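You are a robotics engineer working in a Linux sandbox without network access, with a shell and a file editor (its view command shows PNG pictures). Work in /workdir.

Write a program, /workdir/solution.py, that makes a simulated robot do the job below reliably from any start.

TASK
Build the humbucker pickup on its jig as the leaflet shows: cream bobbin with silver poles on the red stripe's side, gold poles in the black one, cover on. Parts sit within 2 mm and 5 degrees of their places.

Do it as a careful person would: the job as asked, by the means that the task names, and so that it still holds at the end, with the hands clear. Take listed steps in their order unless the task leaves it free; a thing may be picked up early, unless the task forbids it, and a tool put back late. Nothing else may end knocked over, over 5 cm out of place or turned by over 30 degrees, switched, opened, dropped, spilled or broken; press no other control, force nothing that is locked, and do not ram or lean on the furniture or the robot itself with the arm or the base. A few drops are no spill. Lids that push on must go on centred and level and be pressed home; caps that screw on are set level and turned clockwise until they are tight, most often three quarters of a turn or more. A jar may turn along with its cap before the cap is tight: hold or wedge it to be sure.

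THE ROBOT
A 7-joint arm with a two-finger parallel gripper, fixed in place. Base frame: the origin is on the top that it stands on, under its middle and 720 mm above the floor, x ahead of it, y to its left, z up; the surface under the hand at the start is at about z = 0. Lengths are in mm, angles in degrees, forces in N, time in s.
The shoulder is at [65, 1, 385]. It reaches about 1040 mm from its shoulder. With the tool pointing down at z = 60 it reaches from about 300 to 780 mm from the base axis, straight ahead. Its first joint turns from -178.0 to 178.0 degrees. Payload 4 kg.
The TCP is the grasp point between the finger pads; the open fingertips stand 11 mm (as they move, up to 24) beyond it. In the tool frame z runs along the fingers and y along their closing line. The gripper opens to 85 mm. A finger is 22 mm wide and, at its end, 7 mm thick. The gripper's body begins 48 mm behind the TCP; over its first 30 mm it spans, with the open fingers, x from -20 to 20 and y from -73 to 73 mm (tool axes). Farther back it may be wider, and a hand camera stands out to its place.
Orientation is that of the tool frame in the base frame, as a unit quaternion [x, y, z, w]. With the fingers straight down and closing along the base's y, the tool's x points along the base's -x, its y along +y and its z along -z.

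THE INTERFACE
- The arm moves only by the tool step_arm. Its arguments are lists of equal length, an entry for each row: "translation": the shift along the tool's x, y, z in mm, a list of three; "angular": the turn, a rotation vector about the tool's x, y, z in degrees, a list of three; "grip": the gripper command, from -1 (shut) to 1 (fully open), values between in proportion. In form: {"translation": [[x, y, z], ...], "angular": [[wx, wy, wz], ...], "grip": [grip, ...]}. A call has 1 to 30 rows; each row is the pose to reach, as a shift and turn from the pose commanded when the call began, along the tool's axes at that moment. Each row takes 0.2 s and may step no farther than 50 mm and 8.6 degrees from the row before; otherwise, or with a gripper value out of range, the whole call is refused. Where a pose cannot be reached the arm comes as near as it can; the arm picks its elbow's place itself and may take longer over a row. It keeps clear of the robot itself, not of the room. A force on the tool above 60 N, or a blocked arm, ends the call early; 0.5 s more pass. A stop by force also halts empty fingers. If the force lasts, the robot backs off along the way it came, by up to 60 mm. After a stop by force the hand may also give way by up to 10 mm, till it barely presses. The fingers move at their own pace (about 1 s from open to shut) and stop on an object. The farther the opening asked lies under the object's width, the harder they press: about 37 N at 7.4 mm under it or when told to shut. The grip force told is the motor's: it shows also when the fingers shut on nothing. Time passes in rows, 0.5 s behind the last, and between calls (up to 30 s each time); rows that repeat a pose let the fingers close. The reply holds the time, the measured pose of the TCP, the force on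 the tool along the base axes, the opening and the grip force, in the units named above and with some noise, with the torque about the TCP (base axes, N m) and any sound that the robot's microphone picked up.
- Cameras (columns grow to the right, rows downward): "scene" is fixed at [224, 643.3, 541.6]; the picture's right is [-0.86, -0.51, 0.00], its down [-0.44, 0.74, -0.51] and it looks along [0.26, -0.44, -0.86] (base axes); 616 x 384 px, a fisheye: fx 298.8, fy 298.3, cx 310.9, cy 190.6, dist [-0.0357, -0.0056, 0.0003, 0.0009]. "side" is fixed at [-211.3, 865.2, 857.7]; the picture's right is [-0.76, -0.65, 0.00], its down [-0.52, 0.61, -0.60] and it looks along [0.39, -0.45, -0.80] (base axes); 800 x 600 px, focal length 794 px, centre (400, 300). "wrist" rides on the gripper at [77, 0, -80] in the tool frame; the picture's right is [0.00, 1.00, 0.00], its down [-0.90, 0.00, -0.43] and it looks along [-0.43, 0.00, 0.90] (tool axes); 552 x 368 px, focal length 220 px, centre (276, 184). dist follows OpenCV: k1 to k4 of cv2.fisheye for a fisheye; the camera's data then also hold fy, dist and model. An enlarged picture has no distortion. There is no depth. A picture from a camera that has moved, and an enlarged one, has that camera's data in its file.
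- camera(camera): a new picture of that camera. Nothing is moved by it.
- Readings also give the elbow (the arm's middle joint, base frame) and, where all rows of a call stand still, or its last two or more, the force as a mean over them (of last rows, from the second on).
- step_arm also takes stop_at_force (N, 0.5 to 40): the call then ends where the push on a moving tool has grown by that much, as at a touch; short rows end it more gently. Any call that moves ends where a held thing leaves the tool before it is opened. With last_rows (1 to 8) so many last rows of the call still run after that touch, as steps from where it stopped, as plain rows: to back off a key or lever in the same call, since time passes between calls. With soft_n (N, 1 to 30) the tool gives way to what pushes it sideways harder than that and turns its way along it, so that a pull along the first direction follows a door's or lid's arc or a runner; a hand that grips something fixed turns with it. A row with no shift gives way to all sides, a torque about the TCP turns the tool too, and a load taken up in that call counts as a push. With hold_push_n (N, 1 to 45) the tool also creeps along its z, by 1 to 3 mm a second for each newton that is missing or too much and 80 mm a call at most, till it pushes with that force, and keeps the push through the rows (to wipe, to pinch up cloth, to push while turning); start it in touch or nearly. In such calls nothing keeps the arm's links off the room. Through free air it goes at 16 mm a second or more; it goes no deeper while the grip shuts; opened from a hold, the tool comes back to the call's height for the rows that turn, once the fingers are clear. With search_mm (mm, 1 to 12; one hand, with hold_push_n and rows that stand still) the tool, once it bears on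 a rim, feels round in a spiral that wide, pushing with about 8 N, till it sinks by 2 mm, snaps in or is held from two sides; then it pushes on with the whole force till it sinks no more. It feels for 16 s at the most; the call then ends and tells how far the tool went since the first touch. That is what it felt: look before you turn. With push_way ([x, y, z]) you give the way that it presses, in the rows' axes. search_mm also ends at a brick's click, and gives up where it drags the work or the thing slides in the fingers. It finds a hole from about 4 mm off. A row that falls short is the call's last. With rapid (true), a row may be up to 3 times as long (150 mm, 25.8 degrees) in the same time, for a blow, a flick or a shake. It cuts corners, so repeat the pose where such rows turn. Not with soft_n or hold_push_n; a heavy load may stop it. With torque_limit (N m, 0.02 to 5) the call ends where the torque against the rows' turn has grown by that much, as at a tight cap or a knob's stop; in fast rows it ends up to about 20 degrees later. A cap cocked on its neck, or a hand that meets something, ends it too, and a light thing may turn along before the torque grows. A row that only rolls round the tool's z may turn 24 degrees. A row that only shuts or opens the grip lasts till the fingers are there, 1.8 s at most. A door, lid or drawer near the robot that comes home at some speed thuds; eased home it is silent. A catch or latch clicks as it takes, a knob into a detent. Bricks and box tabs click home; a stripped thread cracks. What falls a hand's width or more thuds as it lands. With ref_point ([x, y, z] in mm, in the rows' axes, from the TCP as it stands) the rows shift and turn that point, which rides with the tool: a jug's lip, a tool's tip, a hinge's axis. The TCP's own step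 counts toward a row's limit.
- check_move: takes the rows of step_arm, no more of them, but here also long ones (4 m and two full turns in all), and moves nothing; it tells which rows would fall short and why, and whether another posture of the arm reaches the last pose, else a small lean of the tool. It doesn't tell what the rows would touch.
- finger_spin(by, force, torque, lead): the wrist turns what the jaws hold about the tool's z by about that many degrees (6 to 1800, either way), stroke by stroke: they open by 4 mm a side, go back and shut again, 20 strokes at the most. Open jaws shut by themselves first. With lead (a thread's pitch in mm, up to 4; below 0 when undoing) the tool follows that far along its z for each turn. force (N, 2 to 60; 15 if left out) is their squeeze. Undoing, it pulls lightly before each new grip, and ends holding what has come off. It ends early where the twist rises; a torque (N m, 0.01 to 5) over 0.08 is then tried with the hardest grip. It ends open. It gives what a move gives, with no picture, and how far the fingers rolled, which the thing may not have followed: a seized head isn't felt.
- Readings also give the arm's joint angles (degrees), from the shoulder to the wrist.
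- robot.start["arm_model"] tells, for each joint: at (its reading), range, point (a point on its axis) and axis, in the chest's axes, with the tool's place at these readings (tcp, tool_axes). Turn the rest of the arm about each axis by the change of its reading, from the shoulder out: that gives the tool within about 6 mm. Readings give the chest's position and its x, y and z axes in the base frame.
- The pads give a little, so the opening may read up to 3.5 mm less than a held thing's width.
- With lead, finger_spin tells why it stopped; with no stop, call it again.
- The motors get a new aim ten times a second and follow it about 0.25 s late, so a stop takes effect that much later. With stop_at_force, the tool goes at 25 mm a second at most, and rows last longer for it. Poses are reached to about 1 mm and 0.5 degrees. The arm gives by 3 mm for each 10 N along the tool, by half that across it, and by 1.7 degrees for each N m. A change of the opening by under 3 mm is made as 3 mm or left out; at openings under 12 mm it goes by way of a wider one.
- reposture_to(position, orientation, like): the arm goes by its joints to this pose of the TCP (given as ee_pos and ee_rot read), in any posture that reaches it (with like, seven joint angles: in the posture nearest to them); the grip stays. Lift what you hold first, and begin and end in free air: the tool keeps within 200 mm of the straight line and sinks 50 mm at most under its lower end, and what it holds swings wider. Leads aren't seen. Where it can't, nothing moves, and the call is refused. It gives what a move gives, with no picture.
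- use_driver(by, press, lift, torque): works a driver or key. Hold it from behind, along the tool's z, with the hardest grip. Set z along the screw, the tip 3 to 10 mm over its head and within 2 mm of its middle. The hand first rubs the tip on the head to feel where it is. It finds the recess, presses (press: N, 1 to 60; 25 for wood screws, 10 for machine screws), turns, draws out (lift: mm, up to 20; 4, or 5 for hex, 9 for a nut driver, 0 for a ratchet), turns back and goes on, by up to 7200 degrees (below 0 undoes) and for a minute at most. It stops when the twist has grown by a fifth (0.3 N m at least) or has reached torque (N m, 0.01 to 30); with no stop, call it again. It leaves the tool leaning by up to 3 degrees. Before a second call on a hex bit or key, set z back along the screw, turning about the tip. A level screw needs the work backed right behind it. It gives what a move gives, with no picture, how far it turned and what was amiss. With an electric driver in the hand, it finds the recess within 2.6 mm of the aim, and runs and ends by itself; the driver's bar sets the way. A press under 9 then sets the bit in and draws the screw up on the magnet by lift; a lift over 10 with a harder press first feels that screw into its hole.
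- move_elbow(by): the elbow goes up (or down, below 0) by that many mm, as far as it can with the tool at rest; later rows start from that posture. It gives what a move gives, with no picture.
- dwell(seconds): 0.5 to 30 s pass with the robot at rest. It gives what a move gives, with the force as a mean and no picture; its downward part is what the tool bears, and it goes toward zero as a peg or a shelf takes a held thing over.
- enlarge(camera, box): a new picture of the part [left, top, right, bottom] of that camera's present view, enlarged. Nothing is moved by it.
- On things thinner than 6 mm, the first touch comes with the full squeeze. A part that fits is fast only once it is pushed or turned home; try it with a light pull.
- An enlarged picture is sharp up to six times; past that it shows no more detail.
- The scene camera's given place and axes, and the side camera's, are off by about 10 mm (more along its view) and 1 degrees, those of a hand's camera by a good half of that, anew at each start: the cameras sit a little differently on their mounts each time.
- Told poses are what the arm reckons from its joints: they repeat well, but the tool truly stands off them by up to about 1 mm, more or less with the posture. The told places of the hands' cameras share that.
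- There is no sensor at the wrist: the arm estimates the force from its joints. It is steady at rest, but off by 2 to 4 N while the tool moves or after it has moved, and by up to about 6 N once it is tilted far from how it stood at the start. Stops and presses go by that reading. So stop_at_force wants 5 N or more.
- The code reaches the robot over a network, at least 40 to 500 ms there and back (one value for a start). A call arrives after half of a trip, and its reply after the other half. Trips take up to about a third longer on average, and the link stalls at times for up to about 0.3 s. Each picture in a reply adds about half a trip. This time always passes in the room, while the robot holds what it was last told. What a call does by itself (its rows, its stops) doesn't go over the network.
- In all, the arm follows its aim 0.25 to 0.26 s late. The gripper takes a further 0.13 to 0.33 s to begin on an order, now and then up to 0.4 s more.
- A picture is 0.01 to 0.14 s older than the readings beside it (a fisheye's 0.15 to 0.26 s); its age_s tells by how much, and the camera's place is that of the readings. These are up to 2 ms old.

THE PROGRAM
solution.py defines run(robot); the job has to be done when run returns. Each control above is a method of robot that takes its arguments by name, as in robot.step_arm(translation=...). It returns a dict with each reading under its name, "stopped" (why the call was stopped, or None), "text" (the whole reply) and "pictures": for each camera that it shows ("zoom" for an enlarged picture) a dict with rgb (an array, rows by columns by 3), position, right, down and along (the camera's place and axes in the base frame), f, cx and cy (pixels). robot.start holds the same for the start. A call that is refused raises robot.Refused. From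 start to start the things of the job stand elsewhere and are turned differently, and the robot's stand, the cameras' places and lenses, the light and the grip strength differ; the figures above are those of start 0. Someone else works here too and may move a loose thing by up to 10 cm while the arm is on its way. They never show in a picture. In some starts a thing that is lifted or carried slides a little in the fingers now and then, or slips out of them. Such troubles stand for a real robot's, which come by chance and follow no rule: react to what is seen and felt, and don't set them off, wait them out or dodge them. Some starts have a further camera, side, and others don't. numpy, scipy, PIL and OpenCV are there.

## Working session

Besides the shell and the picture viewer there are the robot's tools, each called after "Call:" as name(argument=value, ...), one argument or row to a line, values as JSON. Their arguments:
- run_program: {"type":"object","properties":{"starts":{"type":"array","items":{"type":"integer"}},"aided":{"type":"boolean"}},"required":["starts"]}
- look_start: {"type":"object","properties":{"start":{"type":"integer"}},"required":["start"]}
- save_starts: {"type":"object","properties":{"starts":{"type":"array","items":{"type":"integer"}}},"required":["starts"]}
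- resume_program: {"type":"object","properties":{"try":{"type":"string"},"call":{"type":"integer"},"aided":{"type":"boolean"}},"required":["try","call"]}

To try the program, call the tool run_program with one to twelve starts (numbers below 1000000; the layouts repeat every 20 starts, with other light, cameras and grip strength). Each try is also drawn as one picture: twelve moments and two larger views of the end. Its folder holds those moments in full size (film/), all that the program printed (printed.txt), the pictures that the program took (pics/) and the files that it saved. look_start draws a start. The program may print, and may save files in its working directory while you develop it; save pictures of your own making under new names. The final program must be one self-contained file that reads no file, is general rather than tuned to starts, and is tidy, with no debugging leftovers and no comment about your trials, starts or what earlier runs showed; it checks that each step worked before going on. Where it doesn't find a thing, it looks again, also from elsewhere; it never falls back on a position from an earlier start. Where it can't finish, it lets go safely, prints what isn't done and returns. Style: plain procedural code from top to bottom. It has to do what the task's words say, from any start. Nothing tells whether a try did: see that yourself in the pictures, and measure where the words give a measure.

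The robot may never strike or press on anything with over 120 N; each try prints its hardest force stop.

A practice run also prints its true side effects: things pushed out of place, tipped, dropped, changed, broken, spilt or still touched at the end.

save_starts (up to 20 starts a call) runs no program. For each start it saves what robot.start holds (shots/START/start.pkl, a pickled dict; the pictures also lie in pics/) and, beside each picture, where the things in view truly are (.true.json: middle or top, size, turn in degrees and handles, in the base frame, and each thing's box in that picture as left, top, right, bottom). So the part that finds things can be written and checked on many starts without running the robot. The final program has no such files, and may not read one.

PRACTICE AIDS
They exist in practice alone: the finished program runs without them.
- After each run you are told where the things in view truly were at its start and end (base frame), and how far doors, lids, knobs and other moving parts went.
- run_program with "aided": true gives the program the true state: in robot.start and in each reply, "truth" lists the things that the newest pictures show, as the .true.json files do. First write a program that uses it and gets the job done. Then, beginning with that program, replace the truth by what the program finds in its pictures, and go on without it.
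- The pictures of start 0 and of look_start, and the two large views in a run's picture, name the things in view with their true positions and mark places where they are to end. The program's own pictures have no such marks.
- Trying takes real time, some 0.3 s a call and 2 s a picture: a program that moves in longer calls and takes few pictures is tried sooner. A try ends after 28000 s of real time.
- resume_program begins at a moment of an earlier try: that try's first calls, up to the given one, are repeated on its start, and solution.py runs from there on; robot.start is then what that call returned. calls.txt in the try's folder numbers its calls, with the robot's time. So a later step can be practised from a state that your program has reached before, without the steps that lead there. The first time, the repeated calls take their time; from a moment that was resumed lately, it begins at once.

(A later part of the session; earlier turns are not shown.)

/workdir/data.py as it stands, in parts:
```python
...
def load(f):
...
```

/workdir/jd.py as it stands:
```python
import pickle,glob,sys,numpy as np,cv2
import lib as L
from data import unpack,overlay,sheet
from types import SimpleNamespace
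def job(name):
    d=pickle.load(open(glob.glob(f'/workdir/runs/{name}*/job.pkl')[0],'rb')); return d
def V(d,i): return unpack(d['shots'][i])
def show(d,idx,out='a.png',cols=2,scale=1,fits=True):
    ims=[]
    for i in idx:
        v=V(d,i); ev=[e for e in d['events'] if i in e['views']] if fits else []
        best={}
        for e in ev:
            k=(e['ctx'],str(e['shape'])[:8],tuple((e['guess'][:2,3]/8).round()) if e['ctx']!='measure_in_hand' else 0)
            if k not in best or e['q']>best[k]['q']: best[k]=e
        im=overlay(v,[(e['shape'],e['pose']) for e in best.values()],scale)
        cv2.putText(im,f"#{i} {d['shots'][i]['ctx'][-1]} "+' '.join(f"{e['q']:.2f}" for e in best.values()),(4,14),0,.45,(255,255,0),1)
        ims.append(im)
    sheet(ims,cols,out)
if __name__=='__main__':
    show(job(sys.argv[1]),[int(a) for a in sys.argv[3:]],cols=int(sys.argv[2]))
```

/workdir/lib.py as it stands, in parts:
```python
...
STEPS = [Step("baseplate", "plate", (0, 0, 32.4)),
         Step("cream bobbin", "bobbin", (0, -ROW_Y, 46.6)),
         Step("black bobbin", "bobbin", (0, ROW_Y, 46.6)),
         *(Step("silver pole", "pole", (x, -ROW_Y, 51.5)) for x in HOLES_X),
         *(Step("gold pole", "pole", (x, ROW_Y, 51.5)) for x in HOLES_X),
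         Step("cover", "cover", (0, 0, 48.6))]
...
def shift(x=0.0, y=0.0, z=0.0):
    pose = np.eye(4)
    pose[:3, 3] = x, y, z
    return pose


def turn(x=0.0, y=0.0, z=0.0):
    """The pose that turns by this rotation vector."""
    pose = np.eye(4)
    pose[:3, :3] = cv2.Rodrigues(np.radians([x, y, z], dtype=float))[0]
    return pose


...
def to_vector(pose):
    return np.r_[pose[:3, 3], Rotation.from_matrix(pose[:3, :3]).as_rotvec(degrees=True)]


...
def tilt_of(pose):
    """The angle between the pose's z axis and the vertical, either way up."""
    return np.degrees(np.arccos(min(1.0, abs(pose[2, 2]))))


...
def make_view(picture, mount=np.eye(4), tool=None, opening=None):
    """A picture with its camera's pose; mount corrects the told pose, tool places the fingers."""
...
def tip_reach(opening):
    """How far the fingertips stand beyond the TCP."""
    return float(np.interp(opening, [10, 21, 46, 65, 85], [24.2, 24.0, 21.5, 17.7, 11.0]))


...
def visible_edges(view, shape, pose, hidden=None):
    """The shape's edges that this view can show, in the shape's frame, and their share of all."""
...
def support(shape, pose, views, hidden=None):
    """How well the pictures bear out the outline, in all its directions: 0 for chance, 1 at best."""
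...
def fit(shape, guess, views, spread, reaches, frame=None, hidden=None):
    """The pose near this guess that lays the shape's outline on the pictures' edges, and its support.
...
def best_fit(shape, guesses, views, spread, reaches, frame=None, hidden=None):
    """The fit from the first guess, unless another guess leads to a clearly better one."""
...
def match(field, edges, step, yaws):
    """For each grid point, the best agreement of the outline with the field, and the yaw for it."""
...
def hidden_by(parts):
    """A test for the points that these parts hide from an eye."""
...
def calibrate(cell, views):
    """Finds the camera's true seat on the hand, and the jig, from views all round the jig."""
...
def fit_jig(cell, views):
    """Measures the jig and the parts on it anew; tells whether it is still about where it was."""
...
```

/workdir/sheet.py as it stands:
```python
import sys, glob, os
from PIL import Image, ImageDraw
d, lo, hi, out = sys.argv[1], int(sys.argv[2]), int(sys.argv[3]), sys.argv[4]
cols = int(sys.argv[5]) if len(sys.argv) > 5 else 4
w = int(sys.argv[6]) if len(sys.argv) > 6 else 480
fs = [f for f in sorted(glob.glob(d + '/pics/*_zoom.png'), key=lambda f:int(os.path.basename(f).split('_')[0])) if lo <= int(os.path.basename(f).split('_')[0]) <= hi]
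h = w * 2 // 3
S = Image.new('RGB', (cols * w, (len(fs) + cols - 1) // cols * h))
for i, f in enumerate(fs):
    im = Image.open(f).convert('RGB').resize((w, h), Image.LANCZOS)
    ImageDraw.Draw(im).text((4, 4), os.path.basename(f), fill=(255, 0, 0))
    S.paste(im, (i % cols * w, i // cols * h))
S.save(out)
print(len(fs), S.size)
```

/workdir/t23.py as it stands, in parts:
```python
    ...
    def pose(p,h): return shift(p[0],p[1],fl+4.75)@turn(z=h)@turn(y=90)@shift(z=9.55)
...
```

```bash
cd /workdir && cat t17.py; echo ------; cat t19.py; for s in 827 830 839; do ls runs/035_start$s/pics | grep zoom.png | sed 's/_zoom.png//' | tr '\n' ' '; echo; done
```

```text
# fine offsets of parts against the jig alone, in each two-view examination
import sys,glob,pickle,numpy as np
from jd import *
from numpy.linalg import inv,norm
np.set_printoptions(precision=2,suppress=True,linewidth=200)
def P(shape,pose): return SimpleNamespace(shape=shape,pose=pose)
def stage_views(d):
    idx=[i for i,s in enumerate(d['shots']) if s['ctx'][-2:]==['examine','look_at_jig']]
    return [(a,b) for a,b in zip(idx[::2],idx[1::2]) if b==a+1]
def measure(d,pair):
    views=[V(d,i) for i in pair]
    ev=[e for e in d['events'] if e['views']==list(pair) and e['ctx']=='fit_jig']
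    asm=[e for e in ev if not isinstance(e['shape'],str)][0]
    jig=[e for e in ev if isinstance(e['shape'],str) and e['shape']=='jig'][0]['pose']
    n=len(asm['shape'])-1
    out={}
    for e in d['events']:
        if e['views']==list(pair) and e['ctx']=='seen_at_seat' and e['q']>0.4:
            o=L.to_vector(inv(jig)@e['pose'])
            k=(e['shape'],round(o[0]/19+.5) if e['shape']=='pole' else 0,int(np.sign(o[1])) if e['shape'] in('pole','bobbin') else 0)
            if e['shape']=='pole': o[0]-=(k[1]-.5)*19.05
            o[1]-=k[2]*11
            if e['shape']=='pole' and abs(o[2]-51.5)>1.5: continue
            if k not in out or e['q']>out[k][1]: out[k]=o,e['q']
    return jig,n,out
if __name__=='__main__':
  for f in sorted(g for p in sys.argv[1:] for g in glob.glob(f'runs/{p}*/job.pkl')):
    d=pickle.load(open(f,'rb')); print(f.split('/')[1])
    for pair in stage_views(d):
        jig,n,out=measure(d,pair)
        print('  ',n,jig[:3,3],' '.join(f"{k[0][:2]}({o[0]:.1f},{o[1]:.1f}{'' if k[0]=='pole' else f',{(o[5]+90)%180-90:.1f}'})" for k,(o,q) in sorted(out.items(),key=lambda t:(t[0][2],t[0][1]))))
------
from t17 import *
for f in sorted(g for p in sys.argv[1:] for g in glob.glob(f'runs/{p}*/job.pkl')):
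    d=pickle.load(open(f,'rb')); prs=stage_views(d); line=[]
    for pair in prs:
        jig,n,out=measure(d,pair)
        o=[v[0] for k,v in out.items() if k[0] in('pole','plate','bobbin','cover')]
        if o: line.append(f"{n}:{max(norm(v[:2]) for v in o):.1f}")
    print(f.split('/')[1],*line)
008 011 015 018 022 027 030 035 038 042 045 049 052 056 059 063 066 069 073 078 088 089 097 098 103 106 111 120 121 128 129 134 137 143 152 153 159 160 165 168 174 183 184 190 191 197 206 207 213 214 219 231 234 238 241 246 253 258 268 272 278 285 289 300 303 307 316 317 323 324 328 337 338 344 345 349 353 357 367 368 374 375 380 390 391 397 398 402 411 412 418 419 423 432 433 439 440 444 447 452 460 461 467 468 472 475 
009 013 016 020 023 028 032 035 041 045 048 052 055 059 062 066 069 072 076 083 092 093 101 102 107 110 116 125 126 133 134 139 142 148 157 158 165 166 170 173 178 188 189 196 197 202 212 213 220 221 226 235 236 243 244 249 259 260 266 267 271 275 280 290 291 297 298 302 311 312 318 319 324 332 333 339 340 345 353 354 360 361 366 367 372 373 378 379 385 386 391 392 401 402 406 409 412 415 418 421 424 428 431 434 439 449 452 455 458 461 464 468 471 476 482 486 496 499 503 513 514 520 521 525 528 533 542 543 549 550 554 557 
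007 011 014 018 021 028 031 035 040 045 048 052 055 058 062 065 069 072 076 081 091 092 099 100 105 108 115 124 125 132 133 138 141 144 147 153 164 165 171 172 177 180 185 194 195 196 199 210 213 218 226 227 228 232 242 246 250 259 260 261 264 275 278 282 292 293 294 297 308 311 315 323 324 331 332 336 346 347 353 354 360 369 370 376 377 383 386 391 399 404 417 420 424 433 434 441 442 447 450 454 464 465 471 472 477 486 487 494 495 501 510 511 518 519 525 535 536 542 543 549 552 557 566 567 574 575 580 583 
```

```bash
cd /workdir && python3 sheet.py runs/035_start839 141 330 v839.png 7 280; python3 sheet.py runs/035_start822 360 405 v822.png 4 480; cat t21.py | head -40
```

```text
41 (1960, 1116)
13 (1920, 1280)
from t17 import *
np.set_printoptions(precision=1,floatmode='fixed',sign='+')
_o=L.outline
TOPS=np.vstack([L.arc(x,y,2.9,4.05,16) for x in L.HOLES_X for y in(-11,11)])
PT=np.vstack([L.transformed(L.shift(x,y,2.9),L.POLE_TOP[::2]) for x in L.HOLES_X for y in(-11,11)])
EX={'tops':TOPS,'ptop':PT,'holes':L.COVER_HOLES,'rim':L.COVER_RIM}
L.outline=lambda s,e: EX[s] if isinstance(s,str) and s in EX else _o(s,e)
def feats(views,jig):
    s=''
    for k in('cover','rim','holes','tops','ptop'):
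        p,q=L.fit(k,jig@L.shift(z=48.6),views,(1.5,1.5,0,0,0,1),(2,1.5,1,.7,.5)); s+=f" {k} {(inv(jig)@p)[:2,3]}{q:.2f}"
    return s
ims=[]
for f in sorted(glob.glob('runs/026*/job.pkl')):
    d=pickle.load(open(f,'rb')); print(f.split('/')[1])
    e=[e for e in d['events'] if e['ctx']=='off_centre' and e['shape']=='jig'][-1]
    v=V(d,e['views'][0]); print('  grip',feats([v],e['pose']))
    ims.append(overlay(v,[('jig',e['pose'])]))
    pair=stage_views(d)[-1]; jig,n,out=measure(d,pair); print('  two ',feats([V(d,i) for i in pair],jig))
sheet(ims[:4],2,'a.png')
```

View /workdir/v839.png

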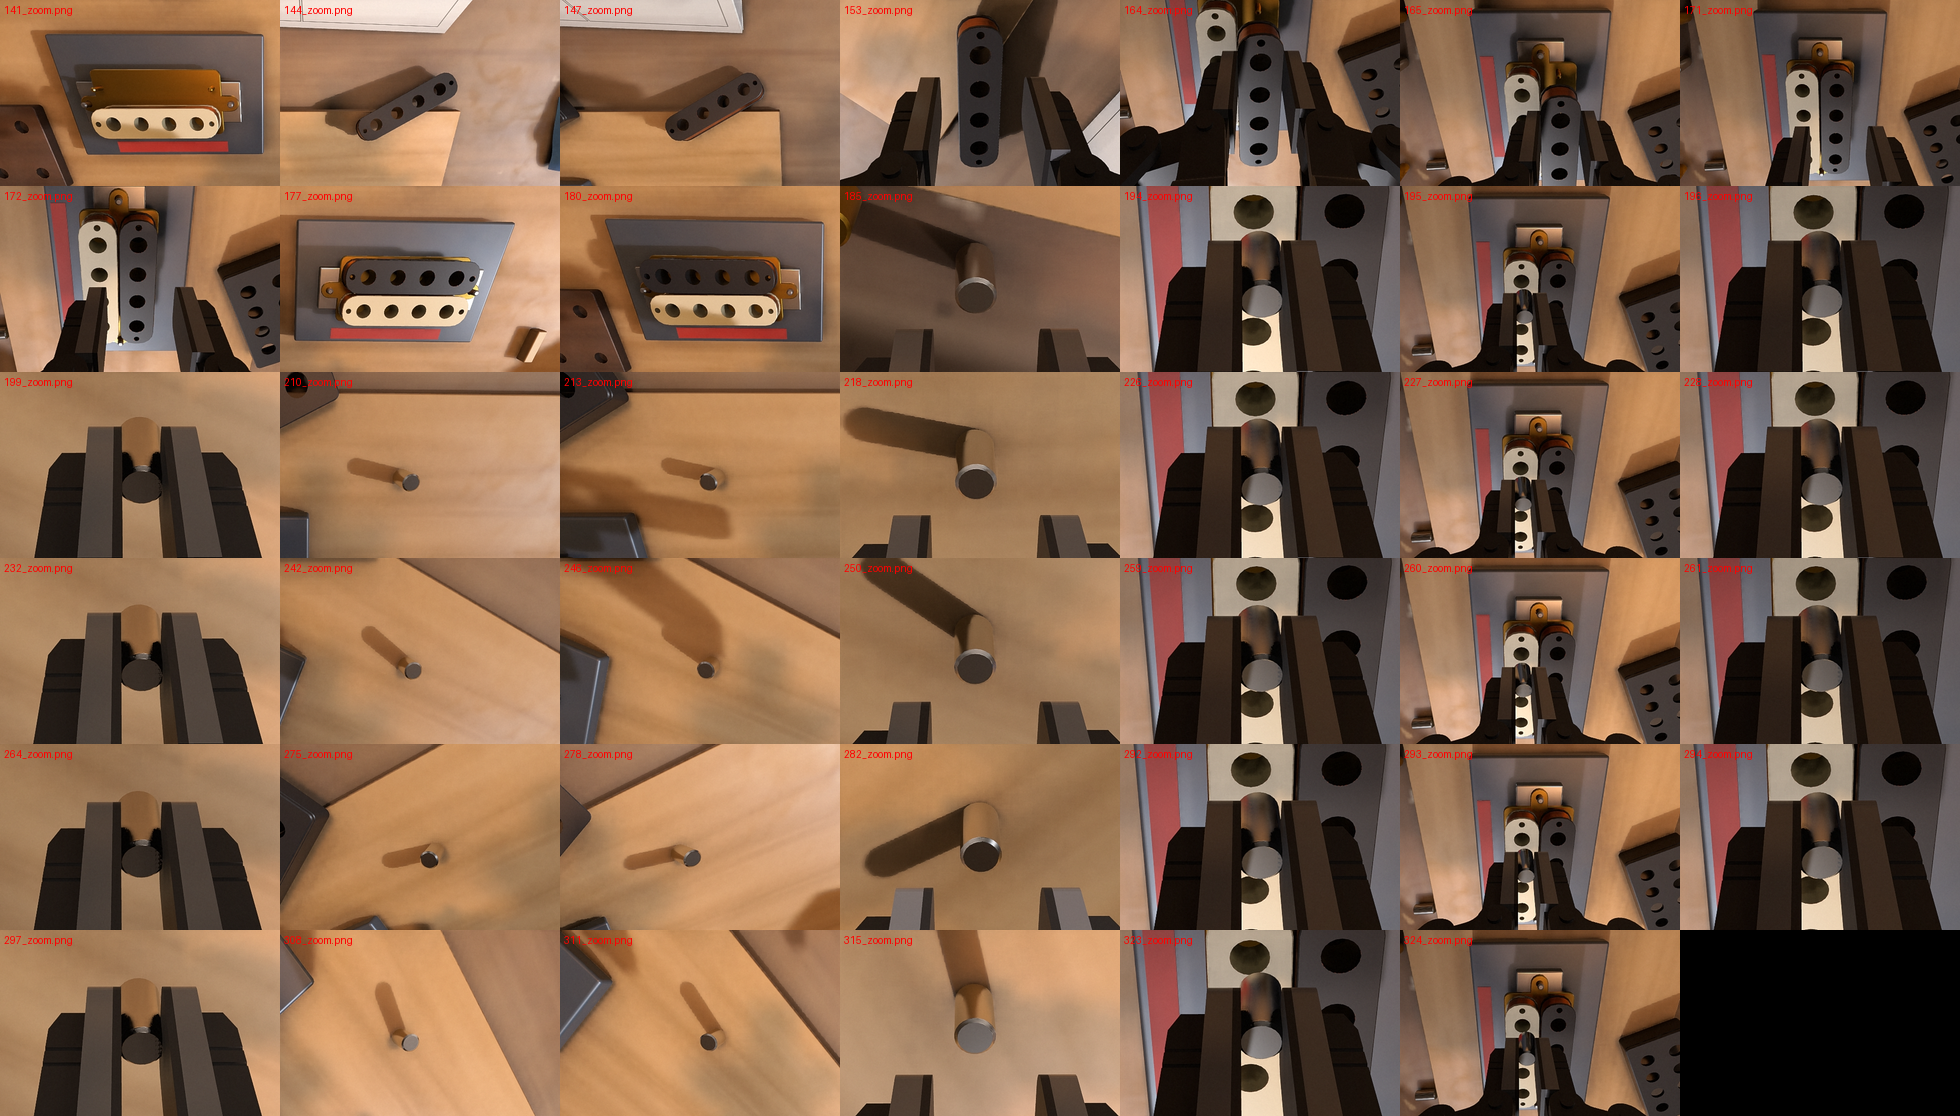

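View /workdir/v822.png

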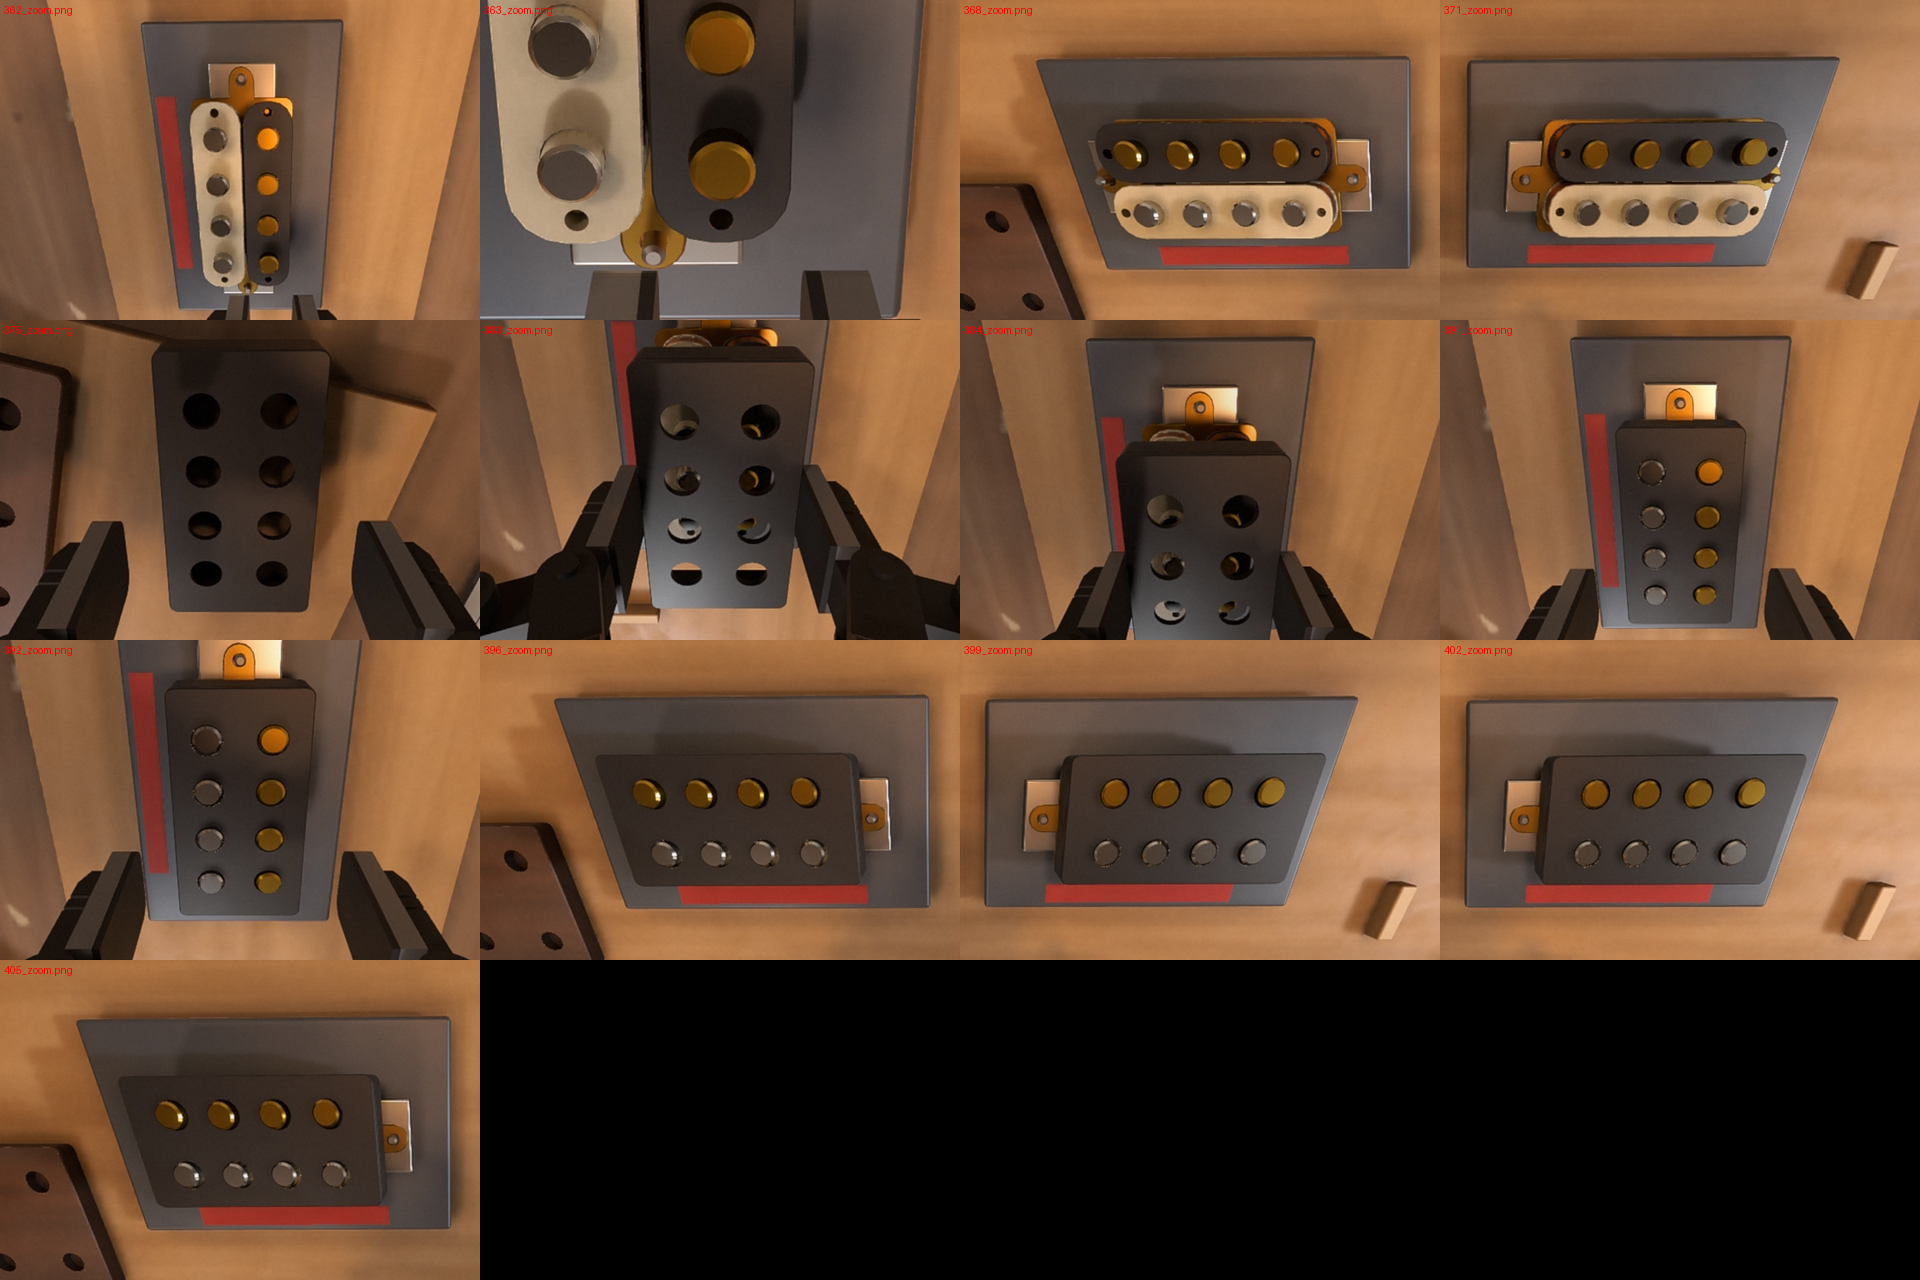

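```bash
cd /workdir
cat > rp.py <<'E'
import sys,glob,json,os,numpy as np
import lib as L
from PIL import Image
from types import SimpleNamespace as NS
from numpy.linalg import inv,norm
np.set_printoptions(precision=2,suppress=True,linewidth=220,floatmode='fixed',sign=' ')
JIG={0:(180,470,-90),1:(389,290,45),2:(99,-424,135),3:(130,420,-90),4:(424,240,-135),5:(180,470,-90),6:(470,-180,180),7:(230,470,-90),8:(460,134,-135),9:(230,420,-90),10:(420,-180,180),11:(230,420,-90),12:(424,240,-135),13:(480,-70,0),14:(205,-389,135),15:(99,-424,135),16:(180,470,-90),17:(480,-70,0),18:(230,470,-90),19:(134,-389,135)}
def view(f,mount=np.eye(4),opening=85.0):
    j=json.load(open(f[:-4]+'.json')); j=j.get('camera',j) if isinstance(j.get('camera'),dict) else j
    v=L.make_view(dict(j,rgb=np.array(Image.open(f).convert('RGB'))),mount,opening=opening); v.tool=v.told@inv(L.NOMINAL_MOUNT); return v
def start(r):
    fs=sorted(glob.glob(r+'/pics/*_zoom.png'),key=lambda f:int(os.path.basename(f).split('_')[0])); x,y,a=JIG[int(r.split('start')[1])%20]
    cell=NS(mount=np.eye(4),jig=L.shift(x,y)@L.turn(z=a),loose=[],held=None,built=[])
    L.calibrate(cell,[view(f) for f in fs[:7]])
    return cell,fs
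def build(cell,n):
    cell.built=[NS(shape=s.shape,name=s.name,step=s,pose=cell.jig@L.shift(*s.place)) for s in L.STEPS[:n]]
E
cat > t35.py <<'E'
# cover aim against where it ends
from rp import *
import pickle
from multiprocessing import Pool
def one(r):
    try: cell,fs=start(r)
    except Exception as e: return None
    if 'cover is not seated' in open(r+'/printed.txt').read(): fs=fs[:-2]
    t=fs[-9:]
    ex=[view(f,cell.mount) for f in t[:2]]; ih=view(t[3],cell.mount,48.4); tr=view(t[4],cell.mount,48.4); fin=[view(f,cell.mount) for f in t[-2:]]
    if norm(ih.pose-tr.pose)>0.5 or min(v.pose[2,3] for v in ex)<190: return None
    build(cell,11); cell.held=None
    if not L.fit_jig(cell,ex): return None
    A2=cell.jig; B2=[p.pose for p in cell.built if p.shape=='bobbin']
    hid=L.hidden_by(cell.built)
    J2,q2=L.fit('jig',A2,ex,(1,1,1.5,.7,.7,.5),(2,1.5,1,.7,.5),hidden=hid)
    guess=A2@L.shift(z=48.6+28); 
    C1,qc=L.best_fit('cover',[guess@L.shift(x) for x in (0,-3,3)],[ih],(2,2,1.5,1,2,1),(2.5,1.5,1,.7,.5,.4))
    cell.held=NS(shape='cover',pose=C1)
    hid1=L.hidden_by(cell.built+[cell.held])
    J1,q1=L.fit('jig',J2,[tr],(1.5,1.5,0,0,0,1),(2,1.5,1,.7,.5),hidden=hid1)
    L.fit_jig(cell,[tr]); A1=cell.jig
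    cell.held=None; build(cell,12)
    JF,qf=L.fit('jig',J2,fin,(1,1,1.5,.7,.7,.5),(2,1.5,1,.7,.5),hidden=L.hidden_by(cell.built))
    CF,qcf=L.fit('cover',JF@L.shift(z=48.6),fin,(1.5,1.5,1,1,1,1),(2,1.5,1,.7,.5))
    s=np.sign((inv(J2)@tr.tool)[0,0])   # tool x along jig x?
    rel=lambda P,z=0,J=J2: s*(inv(J)@P@L.shift(z=z))[:2,3]
    Jz=J2@L.shift(z=20); JFz=JF@L.shift(z=20)
    flat=lambda P,O: s*(J2[:2,:2].T@(P[:2,3]-O[:2,3]))
    return dict(r=r[5:],A2=flat(A2,Jz),B2=np.mean([flat(b,Jz) for b in B2],0),A1=flat(A1,Jz),J1=flat(J1,Jz),JF=flat(JFz,Jz),CF=flat(CF,JFz),q=(q2,q1,qc,qf,qcf),tilt=L.tilt_of(tr.tool))
if __name__=='__main__':
    rs=sorted(g for p in sys.argv[1:] for g in glob.glob(f'runs/{p}*'))
    with Pool(2) as p: R=[x for x in p.map(one,rs) if x]
    pickle.dump(R,open('t35.pkl','wb'))
    for x in R: print(x['r'],*(f"{k}{x[k]}" for k in('A2','B2','A1','J1','JF','CF')),np.array(x['q']).round(1),round(x['tilt']))
E
OMP_NUM_THREADS=1 python3 t35.py 024 025 028 034 035 | cut -c1-170
```

```text
024_start412 A2[-0.05  0.07] B2[-0.03  0.38] A1[-0.90 -0.23] J1[-0.95 -0.23] JF[-0.28 -0.02] CF[ 0.42 -0.38] [ 1.00  0.90  0.80  0.90  0.70] 0
024_start413 A2[-0.03 -0.13] B2[ 0.44 -0.80] A1[-0.50 -0.24] J1[-0.58 -0.33] JF[ 0.06 -0.20] CF[-0.09 -0.76] [ 0.90  0.90  0.70  0.90  0.80] 8
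024_start414 A2[ 0.21  0.08] B2[ 0.48  0.27] A1[ 0.22  0.39] J1[ 0.29  0.40] JF[-0.14  0.02] CF[ 0.57  0.53] [ 1.00  0.90  0.70  0.90  0.80] 0
024_start415 A2[-0.04 -0.04] B2[ 0.00 -0.27] A1[-0.41 -0.02] J1[-0.44  0.02] JF[-0.08  0.10] CF[-0.47 -0.83] [ 1.00  0.90  0.70  1.00  0.80] 0
024_start416 A2[-0.15 -0.01] B2[ 0.16  0.37] A1[ 0.37  0.12] J1[ 0.26  0.01] JF[-0.37 -0.23] CF[-0.11  0.07] [ 0.90  1.00  0.70  0.90  0.80] 0
024_start417 A2[ 0.08 -0.02] B2[ 0.53  0.32] A1[-0.58  0.33] J1[-0.58  0.31] JF[-0.14  0.13] CF[-0.01  0.69] [ 0.90  0.90  0.70  0.90  0.70] 0
024_start418 A2[-0.01  0.14] B2[-0.04  0.32] A1[ 0.02  0.41] J1[ 0.07  0.39] JF[ 0.00 -0.11] CF[ 0.43  0.37] [ 0.90  0.90  0.80  0.90  0.80] 0
024_start419 A2[-0.95 -0.07] B2[-1.14 -0.55] A1[-0.11  0.38] J1[-0.14  0.42] JF[ 0.13 -0.04] CF[-0.32 -0.35] [ 0.90  1.00  0.70  0.90  0.80] 0
024_start423 A2[ 0.24 -0.09] B2[ 0.67 -0.45] A1[-0.78 -0.27] J1[-0.80 -0.36] JF[-0.25 -0.09] CF[ 1.22 -0.22] [ 0.90  0.90  0.70  0.90  0.80] 0
024_start424 A2[-0.16 -0.07] B2[-0.76 -0.23] A1[ 0.29 -0.30] J1[ 0.37 -0.27] JF[-0.04 -0.26] CF[-0.50 -0.19] [ 1.00  0.90  0.80  1.00  0.80] 0
024_start428 A2[-0.02  0.30] B2[ 0.14  0.62] A1[-0.76  0.10] J1[-0.80  0.14] JF[ 0.24  0.04] CF[-0.77 -0.16] [ 0.90  1.00  0.80  0.90  0.80] 0
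024_start430 A2[-0.43  0.24] B2[-0.89  0.42] A1[-0.73 -0.47] J1[-0.83 -0.48] JF[-0.09 -0.13] CF[ 0.02  0.30] [ 0.90  0.90  0.80  0.90  0.80] 0
025_start501 A2[-0.39  0.05] B2[-0.74  0.13] A1[-0.48 -0.10] J1[-0.59 -0.13] JF[ 0.15 -0.05] CF[-0.83  0.75] [ 0.90  0.90  0.70  0.90  0.80] 0
025_start503 A2[ 0.26 -0.07] B2[ 0.45 -0.38] A1[ 0.13  0.31] J1[ 0.14  0.26] JF[ 0.10 -0.18] CF[ 0.05  0.24] [ 0.90  0.90  0.70  0.90  0.80] 0
025_start504 A2[-0.09 -0.03] B2[-0.71 -0.14] A1[-0.02 -0.28] J1[ 0.00 -0.27] JF[-0.12 -0.07] CF[-0.46 -0.25] [ 1.00  0.90  0.80  1.00  0.80] 0
025_start507 A2[ 0.00 -0.00] B2[-0.55 -0.69] A1[ 0.14 -0.04] J1[ 0.23 -0.01] JF[ 0.18 -0.05] CF[ 0.25 -0.43] [ 1.00  1.00  0.80  1.00  0.70] 0
025_start509 A2[ 0.01 -0.20] B2[ 0.24 -0.32] A1[-0.70  0.14] J1[-0.85  0.06] JF[-0.05  0.21] CF[-0.26  0.02] [ 0.90  0.90  0.80  0.80  0.80] 0
025_start512 A2[-0.15 -0.16] B2[ 0.06 -0.50] A1[-0.68 -0.38] J1[-0.75 -0.42] JF[-0.90 -0.20] CF[ 0.16 -0.65] [ 0.90  0.90  0.70  0.90  0.70] 0
025_start513 A2[-0.22 -0.17] B2[-0.81 -0.47] A1[-0.35 -0.22] J1[-0.45 -0.27] JF[-0.10  0.10] CF[-0.82 -0.56] [ 0.90  0.90  0.60  0.90  0.70] 8
025_start515 A2[-0.73  0.17] B2[-0.78  0.31] A1[-1.27 -0.09] J1[-1.37 -0.00] JF[-0.04 -0.19] CF[-1.06 -0.17] [ 0.90  0.90  0.80  0.90  0.80] 0
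025_start518 A2[ 0.06  0.13] B2[ 0.46  0.33] A1[-0.17 -0.28] J1[-0.17 -0.27] JF[ 0.05 -0.02] CF[-0.24  0.57] [ 1.00  1.00  0.70  0.90  0.80] 0
025_start519 A2[ 0.01  0.05] B2[ 0.19  0.05] A1[-0.89  0.19] J1[-0.98  0.19] JF[ 0.07  0.03] CF[-0.75 -0.48] [ 0.90  1.00  0.80  0.90  0.70] 0
028_start700 A2[-0.20 -0.00] B2[-0.04 -0.71] A1[-0.98 -0.16] J1[-1.12 -0.19] JF[ 0.13  0.11] CF[-0.46 -0.33] [ 0.90  1.00  0.80  0.90  0.80] 8
028_start701 A2[ 0.04 -0.03] B2[ 0.61  0.34] A1[-0.68  0.03] J1[-0.68  0.02] JF[ 0.21 -0.23] CF[-0.05  0.29] [ 0.90  1.00  0.60  0.90  0.70] 0
028_start702 A2[-0.20  0.01] B2[-0.05  0.13] A1[-0.86  0.02] J1[-0.96  0.16] JF[ 0.19 -0.09] CF[-1.21 -0.60] [ 0.90  1.00  0.80  0.90  0.70] 0
028_start707 A2[ 0.30  0.11] B2[ 0.73 -0.06] A1[-0.26  0.43] J1[-0.23  0.44] JF[ 0.38 -0.23] CF[-0.27  0.43] [ 0.90  0.90  0.80  0.90  0.70] 0
028_start708 A2[ 0.43 -0.38] B2[ 0.77 -0.91] A1[-0.02  0.12] J1[ 0.02  0.20] JF[ 0.01 -0.27] CF[-0.11 -0.60] [ 0.90  0.90  0.80  0.90  0.70] 0
028_start709 A2[-0.16 -0.14] B2[ 0.37 -0.35] A1[-0.59 -0.08] J1[-0.66 -0.12] JF[ 0.18 -0.13] CF[-0.38 -0.16] [ 0.90  0.90  0.80  0.90  0.70] 0
028_start711 A2[-0.19 -0.06] B2[-0.54 -0.28] A1[ 0.15  0.08] J1[ 0.24 -0.00] JF[ 0.15  0.04] CF[-0.26 -0.12] [ 1.00  0.90  0.80  1.00  0.80] 0
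028_start714 A2[-0.02 -0.09] B2[ 0.36 -0.78] A1[-0.07  0.36] J1[-0.15  0.42] JF[ 0.12 -0.00] CF[-0.87 -0.28] [ 0.90  1.00  0.80  0.90  0.80] 0
034_start2 A2[-0.61 -0.01] B2[-1.01  0.08] A1[-0.83  0.07] J1[-0.87  0.15] JF[ 0.06 -0.14] CF[-1.09 -0.61] [ 1.00  1.00  0.80  0.90  0.80] 0
034_start701 A2[-0.11  0.10] B2[-0.57  0.23] A1[-0.45 -0.05] J1[-0.42 -0.07] JF[ 0.10 -0.10] CF[-0.48  0.33] [ 1.00  1.00  0.70  0.90  0.80] 0
034_start715 A2[-0.60  0.07] B2[-1.15  0.29] A1[-0.64 -0.17] J1[-0.68 -0.12] JF[ 0.24 -0.28] CF[-0.76 -0.14] [ 0.90  1.00  0.80  0.90  0.80] 0
034_start809 A2[-0.37 -0.13] B2[-0.83 -0.67] A1[ 0.28  0.36] J1[ 0.28  0.45] JF[ 0.06 -0.06] CF[-0.14 -0.39] [ 0.90  0.90  0.80  1.00  0.80] 0
035_start820 A2[ 0.08 -0.50] B2[ 0.08 -0.50] A1[-0.93 -0.58] J1[-0.98 -0.61] JF[-0.58 -0.77] CF[-0.26 -0.19] [ 0.80  1.00  0.80  0.90  0.80] 0
035_start821 A2[-0.48  0.13] B2[-0.91  0.55] A1[-0.76  0.37] J1[-1.08  0.32] JF[ 0.37  0.24] CF[-0.36  0.20] [ 0.90  0.90  0.80  0.90  0.70] 0
035_start822 A2[-1.09  0.11] B2[-1.43 -0.11] A1[-0.38  0.43] J1[-0.48  0.39] JF[ 0.15  0.12] CF[-1.62 -0.46] [ 0.90  0.90  0.80  0.90  0.70] 0
035_start824 A2[ 0.09 -0.02] B2[-0.37  0.29] A1[-0.41  0.33] J1[-0.34  0.34] JF[-0.08 -0.32] CF[ 0.51  0.71] [ 0.90  0.90  0.80  0.90  0.70] 0
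035_start825 A2[-0.12  0.11] B2[-0.56  0.22] A1[ 0.12  0.04] J1[ 0.16  0.07] JF[ 0.02 -0.17] CF[ 0.20  0.92] [ 0.90  0.90  0.70  0.90  0.70] 0
035_start827 A2[ 0.02  0.03] B2[-0.68 -0.86] A1[-0.30  0.15] J1[-0.27  0.11] JF[-0.15 -0.15] CF[ 0.31 -0.35] [ 0.90  0.90  0.80  0.90  0.80] 0
035_start828 A2[ 0.10  0.03] B2[-0.13 -0.10] A1[-0.34  0.03] J1[-0.29  0.09] JF[ 0.43  0.03] CF[ 0.12 -0.49] [ 0.90  0.90  0.80  0.90  0.70] 0
035_start830 A2[-0.24 -0.03] B2[-0.89 -0.84] A1[-0.28 -0.42] J1[-0.32 -0.38] JF[ 0.24  0.24] CF[-0.23 -0.49] [ 1.00  0.90  0.80  0.90  0.80] 0
035_start833 A2[-0.11 -0.22] B2[-0.66 -0.27] A1[-0.53 -0.38] J1[-0.57 -0.48] JF[-0.05  0.08] CF[-0.09  0.16] [ 0.90  0.90  0.70  0.90  0.60] 8
035_start834 A2[-0.90 -0.25] B2[-1.32 -0.41] A1[-1.36 -0.35] J1[-1.44 -0.32] JF[-0.01  0.07] CF[-0.50 -0.18] [ 0.90  1.00  0.90  0.90  0.70] 0
035_start837 A2[-0.09 -0.06] B2[-0.69 -0.55] A1[-1.11 -0.08] J1[-1.11 -0.10] JF[-0.01 -0.04] CF[-0.66 -0.02] [ 1.00  1.00  0.70  0.90  0.80] 0
035_start839 A2[-0.64  0.03] B2[-1.00 -0.89] A1[ 0.03 -0.21] J1[-0.04 -0.15] JF[ 0.08 -0.09] CF[-0.65  0.10] [ 0.90  0.90  0.90  0.90  0.70] 0
```

```bash
cd /workdir && cat > t36.py <<'E'
from rp import *
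from itertools import product
r='runs/035_start839'; cell,fs=start(r)
for n in (194,199,226,232,259,264,292,297,323):
    v=view(f'{r}/pics/{n}_zoom.png',cell.mount,9.4)
    pads=v.tool@L.shift(z=L.tip_reach(9.5)-4)
    out=[]
    for depth in (8,6):
        g=v.tool@L.shift(z=24.2-depth)@L.turn(x=180)
        p,q=L.fit('pole',g,[v],(2,0.6,1,1,2,0.7),(2.5,1.5,1,0.7,0.5,0.4),pads)
        e,share=L.visible_edges(v,'pole',p)
        out.append(f"{L.to_vector(inv(v.tool)@p@L.turn(x=180))} q{q:.2f} share {share:.2f} top {L.support('pole top',p,[v]):.2f} streak {L.support('streaks',p,[v]):.2f}")
    print(n,*out,sep='\n    ')
E
python3 t36.py
```

```text
194
    [-0.67  0.60 16.04  0.09 -0.26  0.00] q0.63 share 0.51 top 0.60 streak 0.34
    [-1.83  0.62 17.53  0.01  0.27 -0.00] q0.57 share 0.51 top 0.62 streak 0.34
199
    [-0.72  0.62 16.11  0.07 -0.05  0.00] q0.53 share 0.51 top 0.54 streak 0.22
    [-1.85  0.64 17.54  0.01  0.48 -0.00] q0.53 share 0.52 top 0.56 streak 0.21
226
    [-1.06  0.60 16.00  0.22 -0.28  0.00] q0.68 share 0.51 top 0.63 streak 0.22
    [-2.22  0.63 17.51  0.16  0.20 -0.00] q0.74 share 0.51 top 0.60 streak 0.21
232
    [-1.13  0.61 16.16  0.17 -0.09  0.00] q0.65 share 0.51 top 0.54 streak 0.14
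    [-2.28  0.65 17.57  0.09  0.47 -0.00] q0.64 share 0.51 top 0.56 streak 0.11
259
    [-0.43  0.53 16.12  0.32 -0.04  0.00] q0.66 share 0.51 top 0.59 streak 0.32
    [-1.64  0.62 17.65  0.23  0.31 -0.00] q0.69 share 0.51 top 0.61 streak 0.26
264
    [-0.45  0.57 16.24  0.26 -0.00 -0.00] q0.60 share 0.51 top 0.62 streak 0.18
    [-1.64  0.61 17.70  0.21  0.49 -0.00] q0.62 share 0.51 top 0.62 streak 0.12
292
    [-0.96  0.60 16.01  0.36 -0.14  0.00] q0.62 share 0.51 top 0.62 streak 0.39
    [-2.17  0.59 17.52  0.27  0.35 -0.00] q0.62 share 0.51 top 0.60 streak 0.37
297
    [-1.01  0.62 16.12  0.28 -0.04  0.00] q0.62 share 0.51 top 0.58 streak 0.18
    [-2.16  0.65 17.55  0.19  0.42 -0.00] q0.65 share 0.51 top 0.58 streak 0.13
323
    [ 0.61  0.56 16.35 -0.08 -0.13 -0.00] q0.67 share 0.51 top 0.63 streak 0.25
    [-0.52  0.58 17.80 -0.17  0.20  0.00] q0.60 share 0.52 top 0.64 streak 0.24
```

```bash
cd /workdir && cat runs/035_start839/pics/194_zoom.json; echo; ls runs/035_start839/pics | grep -E "^19[0-9]"; cat > t36.py <<'E'
from rp import *
from itertools import product
r='runs/035_start839'; cell,fs=start(r); print(L.to_vector(cell.mount))
for n in (194,323):
  for op in (8.6,9.0,9.4):
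    row=[]
    for dy in (-1.5,-1,-.5,0,.5,1,1.5):
        v=view(f'{r}/pics/{n}_zoom.png',cell.mount,op); v.tool=v.tool@L.shift(y=dy)
        pads=v.tool@L.shift(z=L.tip_reach(9.5)-4)
        g=v.tool@L.shift(z=24.2-8)@L.turn(x=180)
        p,q=L.fit('pole',g,[v],(2,0.6,1,1,2,0.7),(2.5,1.5,1,0.7,0.5,0.4),pads)
        row.append(f"{q:.2f}/{L.visible_edges(v,'pole',p)[1]:.2f}")
    print(n,op,*row)
E
python3 t36.py; python3 - <<'E'
import pickle,numpy as np
R=pickle.load(open('/workdir/t35.pkl','rb'))
np.set_printoptions(precision=2,suppress=True)
g=lambda k:np.array([x[k] for x in R])
for k in('A2','B2','A1','J1','JF','CF'): print(k,g(k).mean(0),g(k).std(0))
for ax in (0,1):
    X=np.c_[np.ones(len(R)),g('A1')[:,ax],g('B2')[:,ax]]; y=g('CF')[:,ax]
    c=np.linalg.lstsq(X,y,rcond=None)[0]; print(ax,'const,aim,stack',c,'resid',(y-X@c).std().round(2))
E
```

```text
{"position": [214.8, -456.5, 174.9], "right": [-0.7087, -0.7055, -0.002], "down": [-0.637, 0.6387, 0.4317], "along": [-0.3033, 0.3072, -0.902], "f": 1210.9, "cx": 248.3, "cy": -61.0, "age_s": 0.037}
194_zoom.json
194_zoom.png
195_zoom.json
195_zoom.png
196_zoom.json
196_zoom.png
199_zoom.json
199_zoom.png
[-3.21 -1.06 -1.38 -0.37  0.36  0.11]
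194 8.6 0.02/0.40 0.12/0.43 0.60/0.45 0.71/0.44 0.72/0.40 0.68/0.43 0.73/0.49
194 9.0 0.10/0.45 0.10/0.45 0.35/0.65 0.61/0.49 0.69/0.45 0.73/0.51 0.64/0.53
194 9.4 0.37/0.67 0.16/0.51 0.30/0.67 0.63/0.51 0.72/0.53 0.73/0.53 0.54/0.67
323 8.6 -0.02/0.41 0.13/0.41 0.65/0.45 0.69/0.44 0.71/0.40 0.67/0.43 0.75/0.50
323 9.0 0.01/0.50 0.06/0.48 0.42/0.56 0.71/0.49 0.68/0.45 0.73/0.50 0.74/0.55
323 9.4 0.10/0.52 0.18/0.53 0.36/0.67 0.67/0.51 0.72/0.53 0.73/0.52 0.63/0.67
A2 [-0.17 -0.02] [0.33 0.15]
B2 [-0.27 -0.16] [0.61 0.44]
A1 [-0.42 -0.  ] [0.43 0.27]
J1 [-0.45 -0.  ] [0.48 0.28]
JF [ 0.01 -0.07] [0.23 0.17]
CF [-0.28 -0.09] [0.52 0.43]
0 const,aim,stack [-0.07  0.27  0.34] resid 0.46
1 const,aim,stack [-0.01  0.2   0.49] resid 0.36
```

Call:
save_starts(
  starts=[839,822,830,827],
)

```text
shots/839: start.pkl, pics/000_scene.true.json, pics/000_wrist.true.json, pics/000_side.true.json
shots/822: start.pkl, pics/000_scene.true.json, pics/000_wrist.true.json, pics/000_side.true.json
shots/830: start.pkl, pics/000_scene.true.json, pics/000_wrist.true.json, pics/000_side.true.json
shots/827: start.pkl, pics/000_scene.true.json, pics/000_wrist.true.json, pics/000_side.true.json
```

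```bash
cd /workdir && cat t31.py; cat t32.py | head -30
```

```text
import glob,pickle,numpy as np, lib as L
from numpy.linalg import inv
from types import SimpleNamespace as NS
np.set_printoptions(precision=2,suppress=True,linewidth=200,floatmode='fixed')
for f in sorted(glob.glob('shots/*/start.pkl'),key=lambda f:int(f.split('/')[1])):
    s=pickle.load(open(f,'rb')); c=NS(); L.note(c,s)
    v=L.make_view(s['pictures']['wrist'])
    m=inv(c.tool)@v.told
    print(f.split('/')[1], m[:3,3], L.to_vector(inv(L.NOMINAL_MOUNT)@m), v.focal, v.centre, v.rgb.shape)
# tool pose from the picture against the last reading, per snap
import re,sys,glob,pickle,numpy as np
np.set_printoptions(precision=1,suppress=True,linewidth=200,floatmode='fixed')
def arr(s): return np.array(s.split(),float)
for r in sorted(g for p in sys.argv[1:] for g in glob.glob(f'runs/{p}*/job.pkl')):
    d=pickle.load(open(r,'rb')); out=[]
    for l in open(r.replace('job.pkl','log.txt')):
        m=re.match(r'   send n\d+ t[\d.]+ \[([^\]]*)\] yaw.*err \[([^\]]*)\].*q\[([^\]]*)\]',l)
        if m: pos=arr(m[1])+arr(m[2]); q=m[3]
        m=re.match(r'   snap #(\d+) (\S+)',l)
        if m:
            T=d['shots'][int(m[1])]['tool']; out.append((T[:3,:3].T@(T[:3,3]-pos),m[1],m[2],q,pos))
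    D=np.array([o[0] for o in out])
    print(r.split('/')[1],len(D),'median',np.median(D,0),'sd',D.std(0),'max',np.abs(D).max(0))
    if len(sys.argv)==2 and 'start' in sys.argv[1]:
        for o in out[::6]: print('   ',*o)
```

```bash
cd /workdir && python3 t31.py | grep -E "^(839|822|830|827|715|2) "; python3 - <<'E'
# held pole's y in the tool frame over all dev runs, and its fit quality
import re,glob,numpy as np
for r in sorted(glob.glob('/workdir/runs/02[2467]*/log.txt')+glob.glob('/workdir/runs/03[24]*/log.txt')):
    ys=[];qs=[];fails=0;last=[]
    for l in open(r):
        m=re.match(r'     fit pole #\S+ q(\S+)',l)
        if m: last.append(float(m[1]))
        if '> measure_in_hand' in l: last=[]
        m=re.match(r'    in hand (\w+) \[([^\]]*)\] \w+ pole',l)
        if m:
            if m[1]=='True': ys.append(float(m[2].split()[1])); qs.append(max(last))
            else: fails+=1
    if ys: print(r.split('/')[3],f'y {np.mean(ys):.2f}±{np.std(ys):.2f} q min {min(qs):.2f} mean {np.mean(qs):.2f} fails {fails}')
E
```

```text
2 [ 76.04  -0.10 -78.85] [-0.10  0.37  1.45  0.02 -0.01  0.04] [220.50 220.50] [275.50 183.50] (368, 552, 3)
715 [ 78.20  -0.10 -79.00] [-0.10 -1.51  0.39 -0.10  0.06 -0.00] [220.50 220.50] [275.50 183.50] (368, 552, 3)
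822 [ 77.00   0.23 -79.90] [ 0.23 -0.04  0.09  0.05  0.09  0.02] [220.50 220.50] [275.50 183.50] (368, 552, 3)
827 [ 77.00  -0.10 -79.70] [-0.10 -0.13  0.27  0.01  0.00 -0.04] [220.50 220.50] [275.50 183.50] (368, 552, 3)
830 [ 77.02   0.61 -79.79] [ 0.61 -0.11  0.18 -0.06 -0.06  0.05] [220.50 220.50] [275.50 183.50] (368, 552, 3)
839 [ 77.10   0.01 -79.70] [ 0.01 -0.22  0.23  0.04  0.03 -0.09] [220.50 220.50] [275.50 183.50] (368, 552, 3)
022_start212 y -0.00±0.01 q min 0.67 mean 0.70 fails 0
022_start213 y 0.05±0.05 q min 0.55 mean 0.62 fails 0
022_start214 y -0.07±0.03 q min 0.67 mean 0.71 fails 0
022_start215 y 0.15±0.08 q min 0.47 mean 0.64 fails 0
022_start216 y 0.01±0.03 q min 0.53 mean 0.65 fails 0
022_start217 y 0.07±0.02 q min 0.58 mean 0.64 fails 0
022_start218 y 0.51±0.06 q min 0.50 mean 0.69 fails 0
022_start219 y -0.08±0.04 q min 0.42 mean 0.64 fails 0
022_start224 y 0.20±0.02 q min 0.65 mean 0.70 fails 0
022_start225 y 0.00±0.02 q min 0.61 mean 0.69 fails 0
022_start228 y -0.03±0.02 q min 0.65 mean 0.71 fails 0
022_start230 y 0.43±0.02 q min 0.63 mean 0.69 fails 0
024_start412 y 0.05±0.03 q min 0.62 mean 0.71 fails 0
024_start413 y -0.12±0.02 q min 0.57 mean 0.68 fails 0
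024_start414 y 0.26±0.03 q min 0.61 mean 0.67 fails 0
024_start415 y 0.15±0.02 q min 0.52 mean 0.66 fails 0
024_start416 y 0.14±0.03 q min 0.58 mean 0.67 fails 0
024_start417 y -0.09±0.02 q min 0.61 mean 0.64 fails 0
024_start418 y -0.19±0.04 q min 0.54 mean 0.68 fails 0
024_start419 y 0.19±0.04 q min 0.42 mean 0.59 fails 0
024_start423 y 0.32±0.04 q min 0.59 mean 0.65 fails 0
024_start424 y 0.42±0.03 q min 0.60 mean 0.65 fails 0
024_start428 y 0.18±0.03 q min 0.66 mean 0.71 fails 0
024_start430 y 0.34±0.04 q min 0.54 mean 0.61 fails 0
026_start600 y -0.39±0.04 q min 0.71 mean 0.73 fails 0
026_start601 y 0.19±0.03 q min 0.59 mean 0.68 fails 0
026_start605 y -0.19±0.07 q min 0.50 mean 0.65 fails 0
026_start610 y 0.46±0.04 q min 0.65 mean 0.69 fails 0
026_start613 y 0.21±0.04 q min 0.55 mean 0.59 fails 0
026_start619 y -0.20±0.04 q min 0.52 mean 0.65 fails 0
027_start509 y 0.08±0.02 q min 0.59 mean 0.70 fails 0
027_start623 y -0.06±0.04 q min 0.49 mean 0.65 fails 0
032_start701 y -0.06±0.02 q min 0.60 mean 0.65 fails 0
032_start715 y 0.00±0.02 q min 0.49 mean 0.70 fails 0
034_start2 y 0.19±0.16 q min 0.58 mean 0.66 fails 0
034_start701 y -0.30±0.14 q min 0.59 mean 0.66 fails 0
034_start715 y -0.09±0.20 q min 0.56 mean 0.73 fails 0
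034_start803 y -0.45±0.14 q min 0.66 mean 0.69 fails 0
034_start806 y 0.14±0.11 q min 0.58 mean 0.66 fails 0
034_start809 y -0.54±0.16 q min 0.64 mean 0.72 fails 0
```

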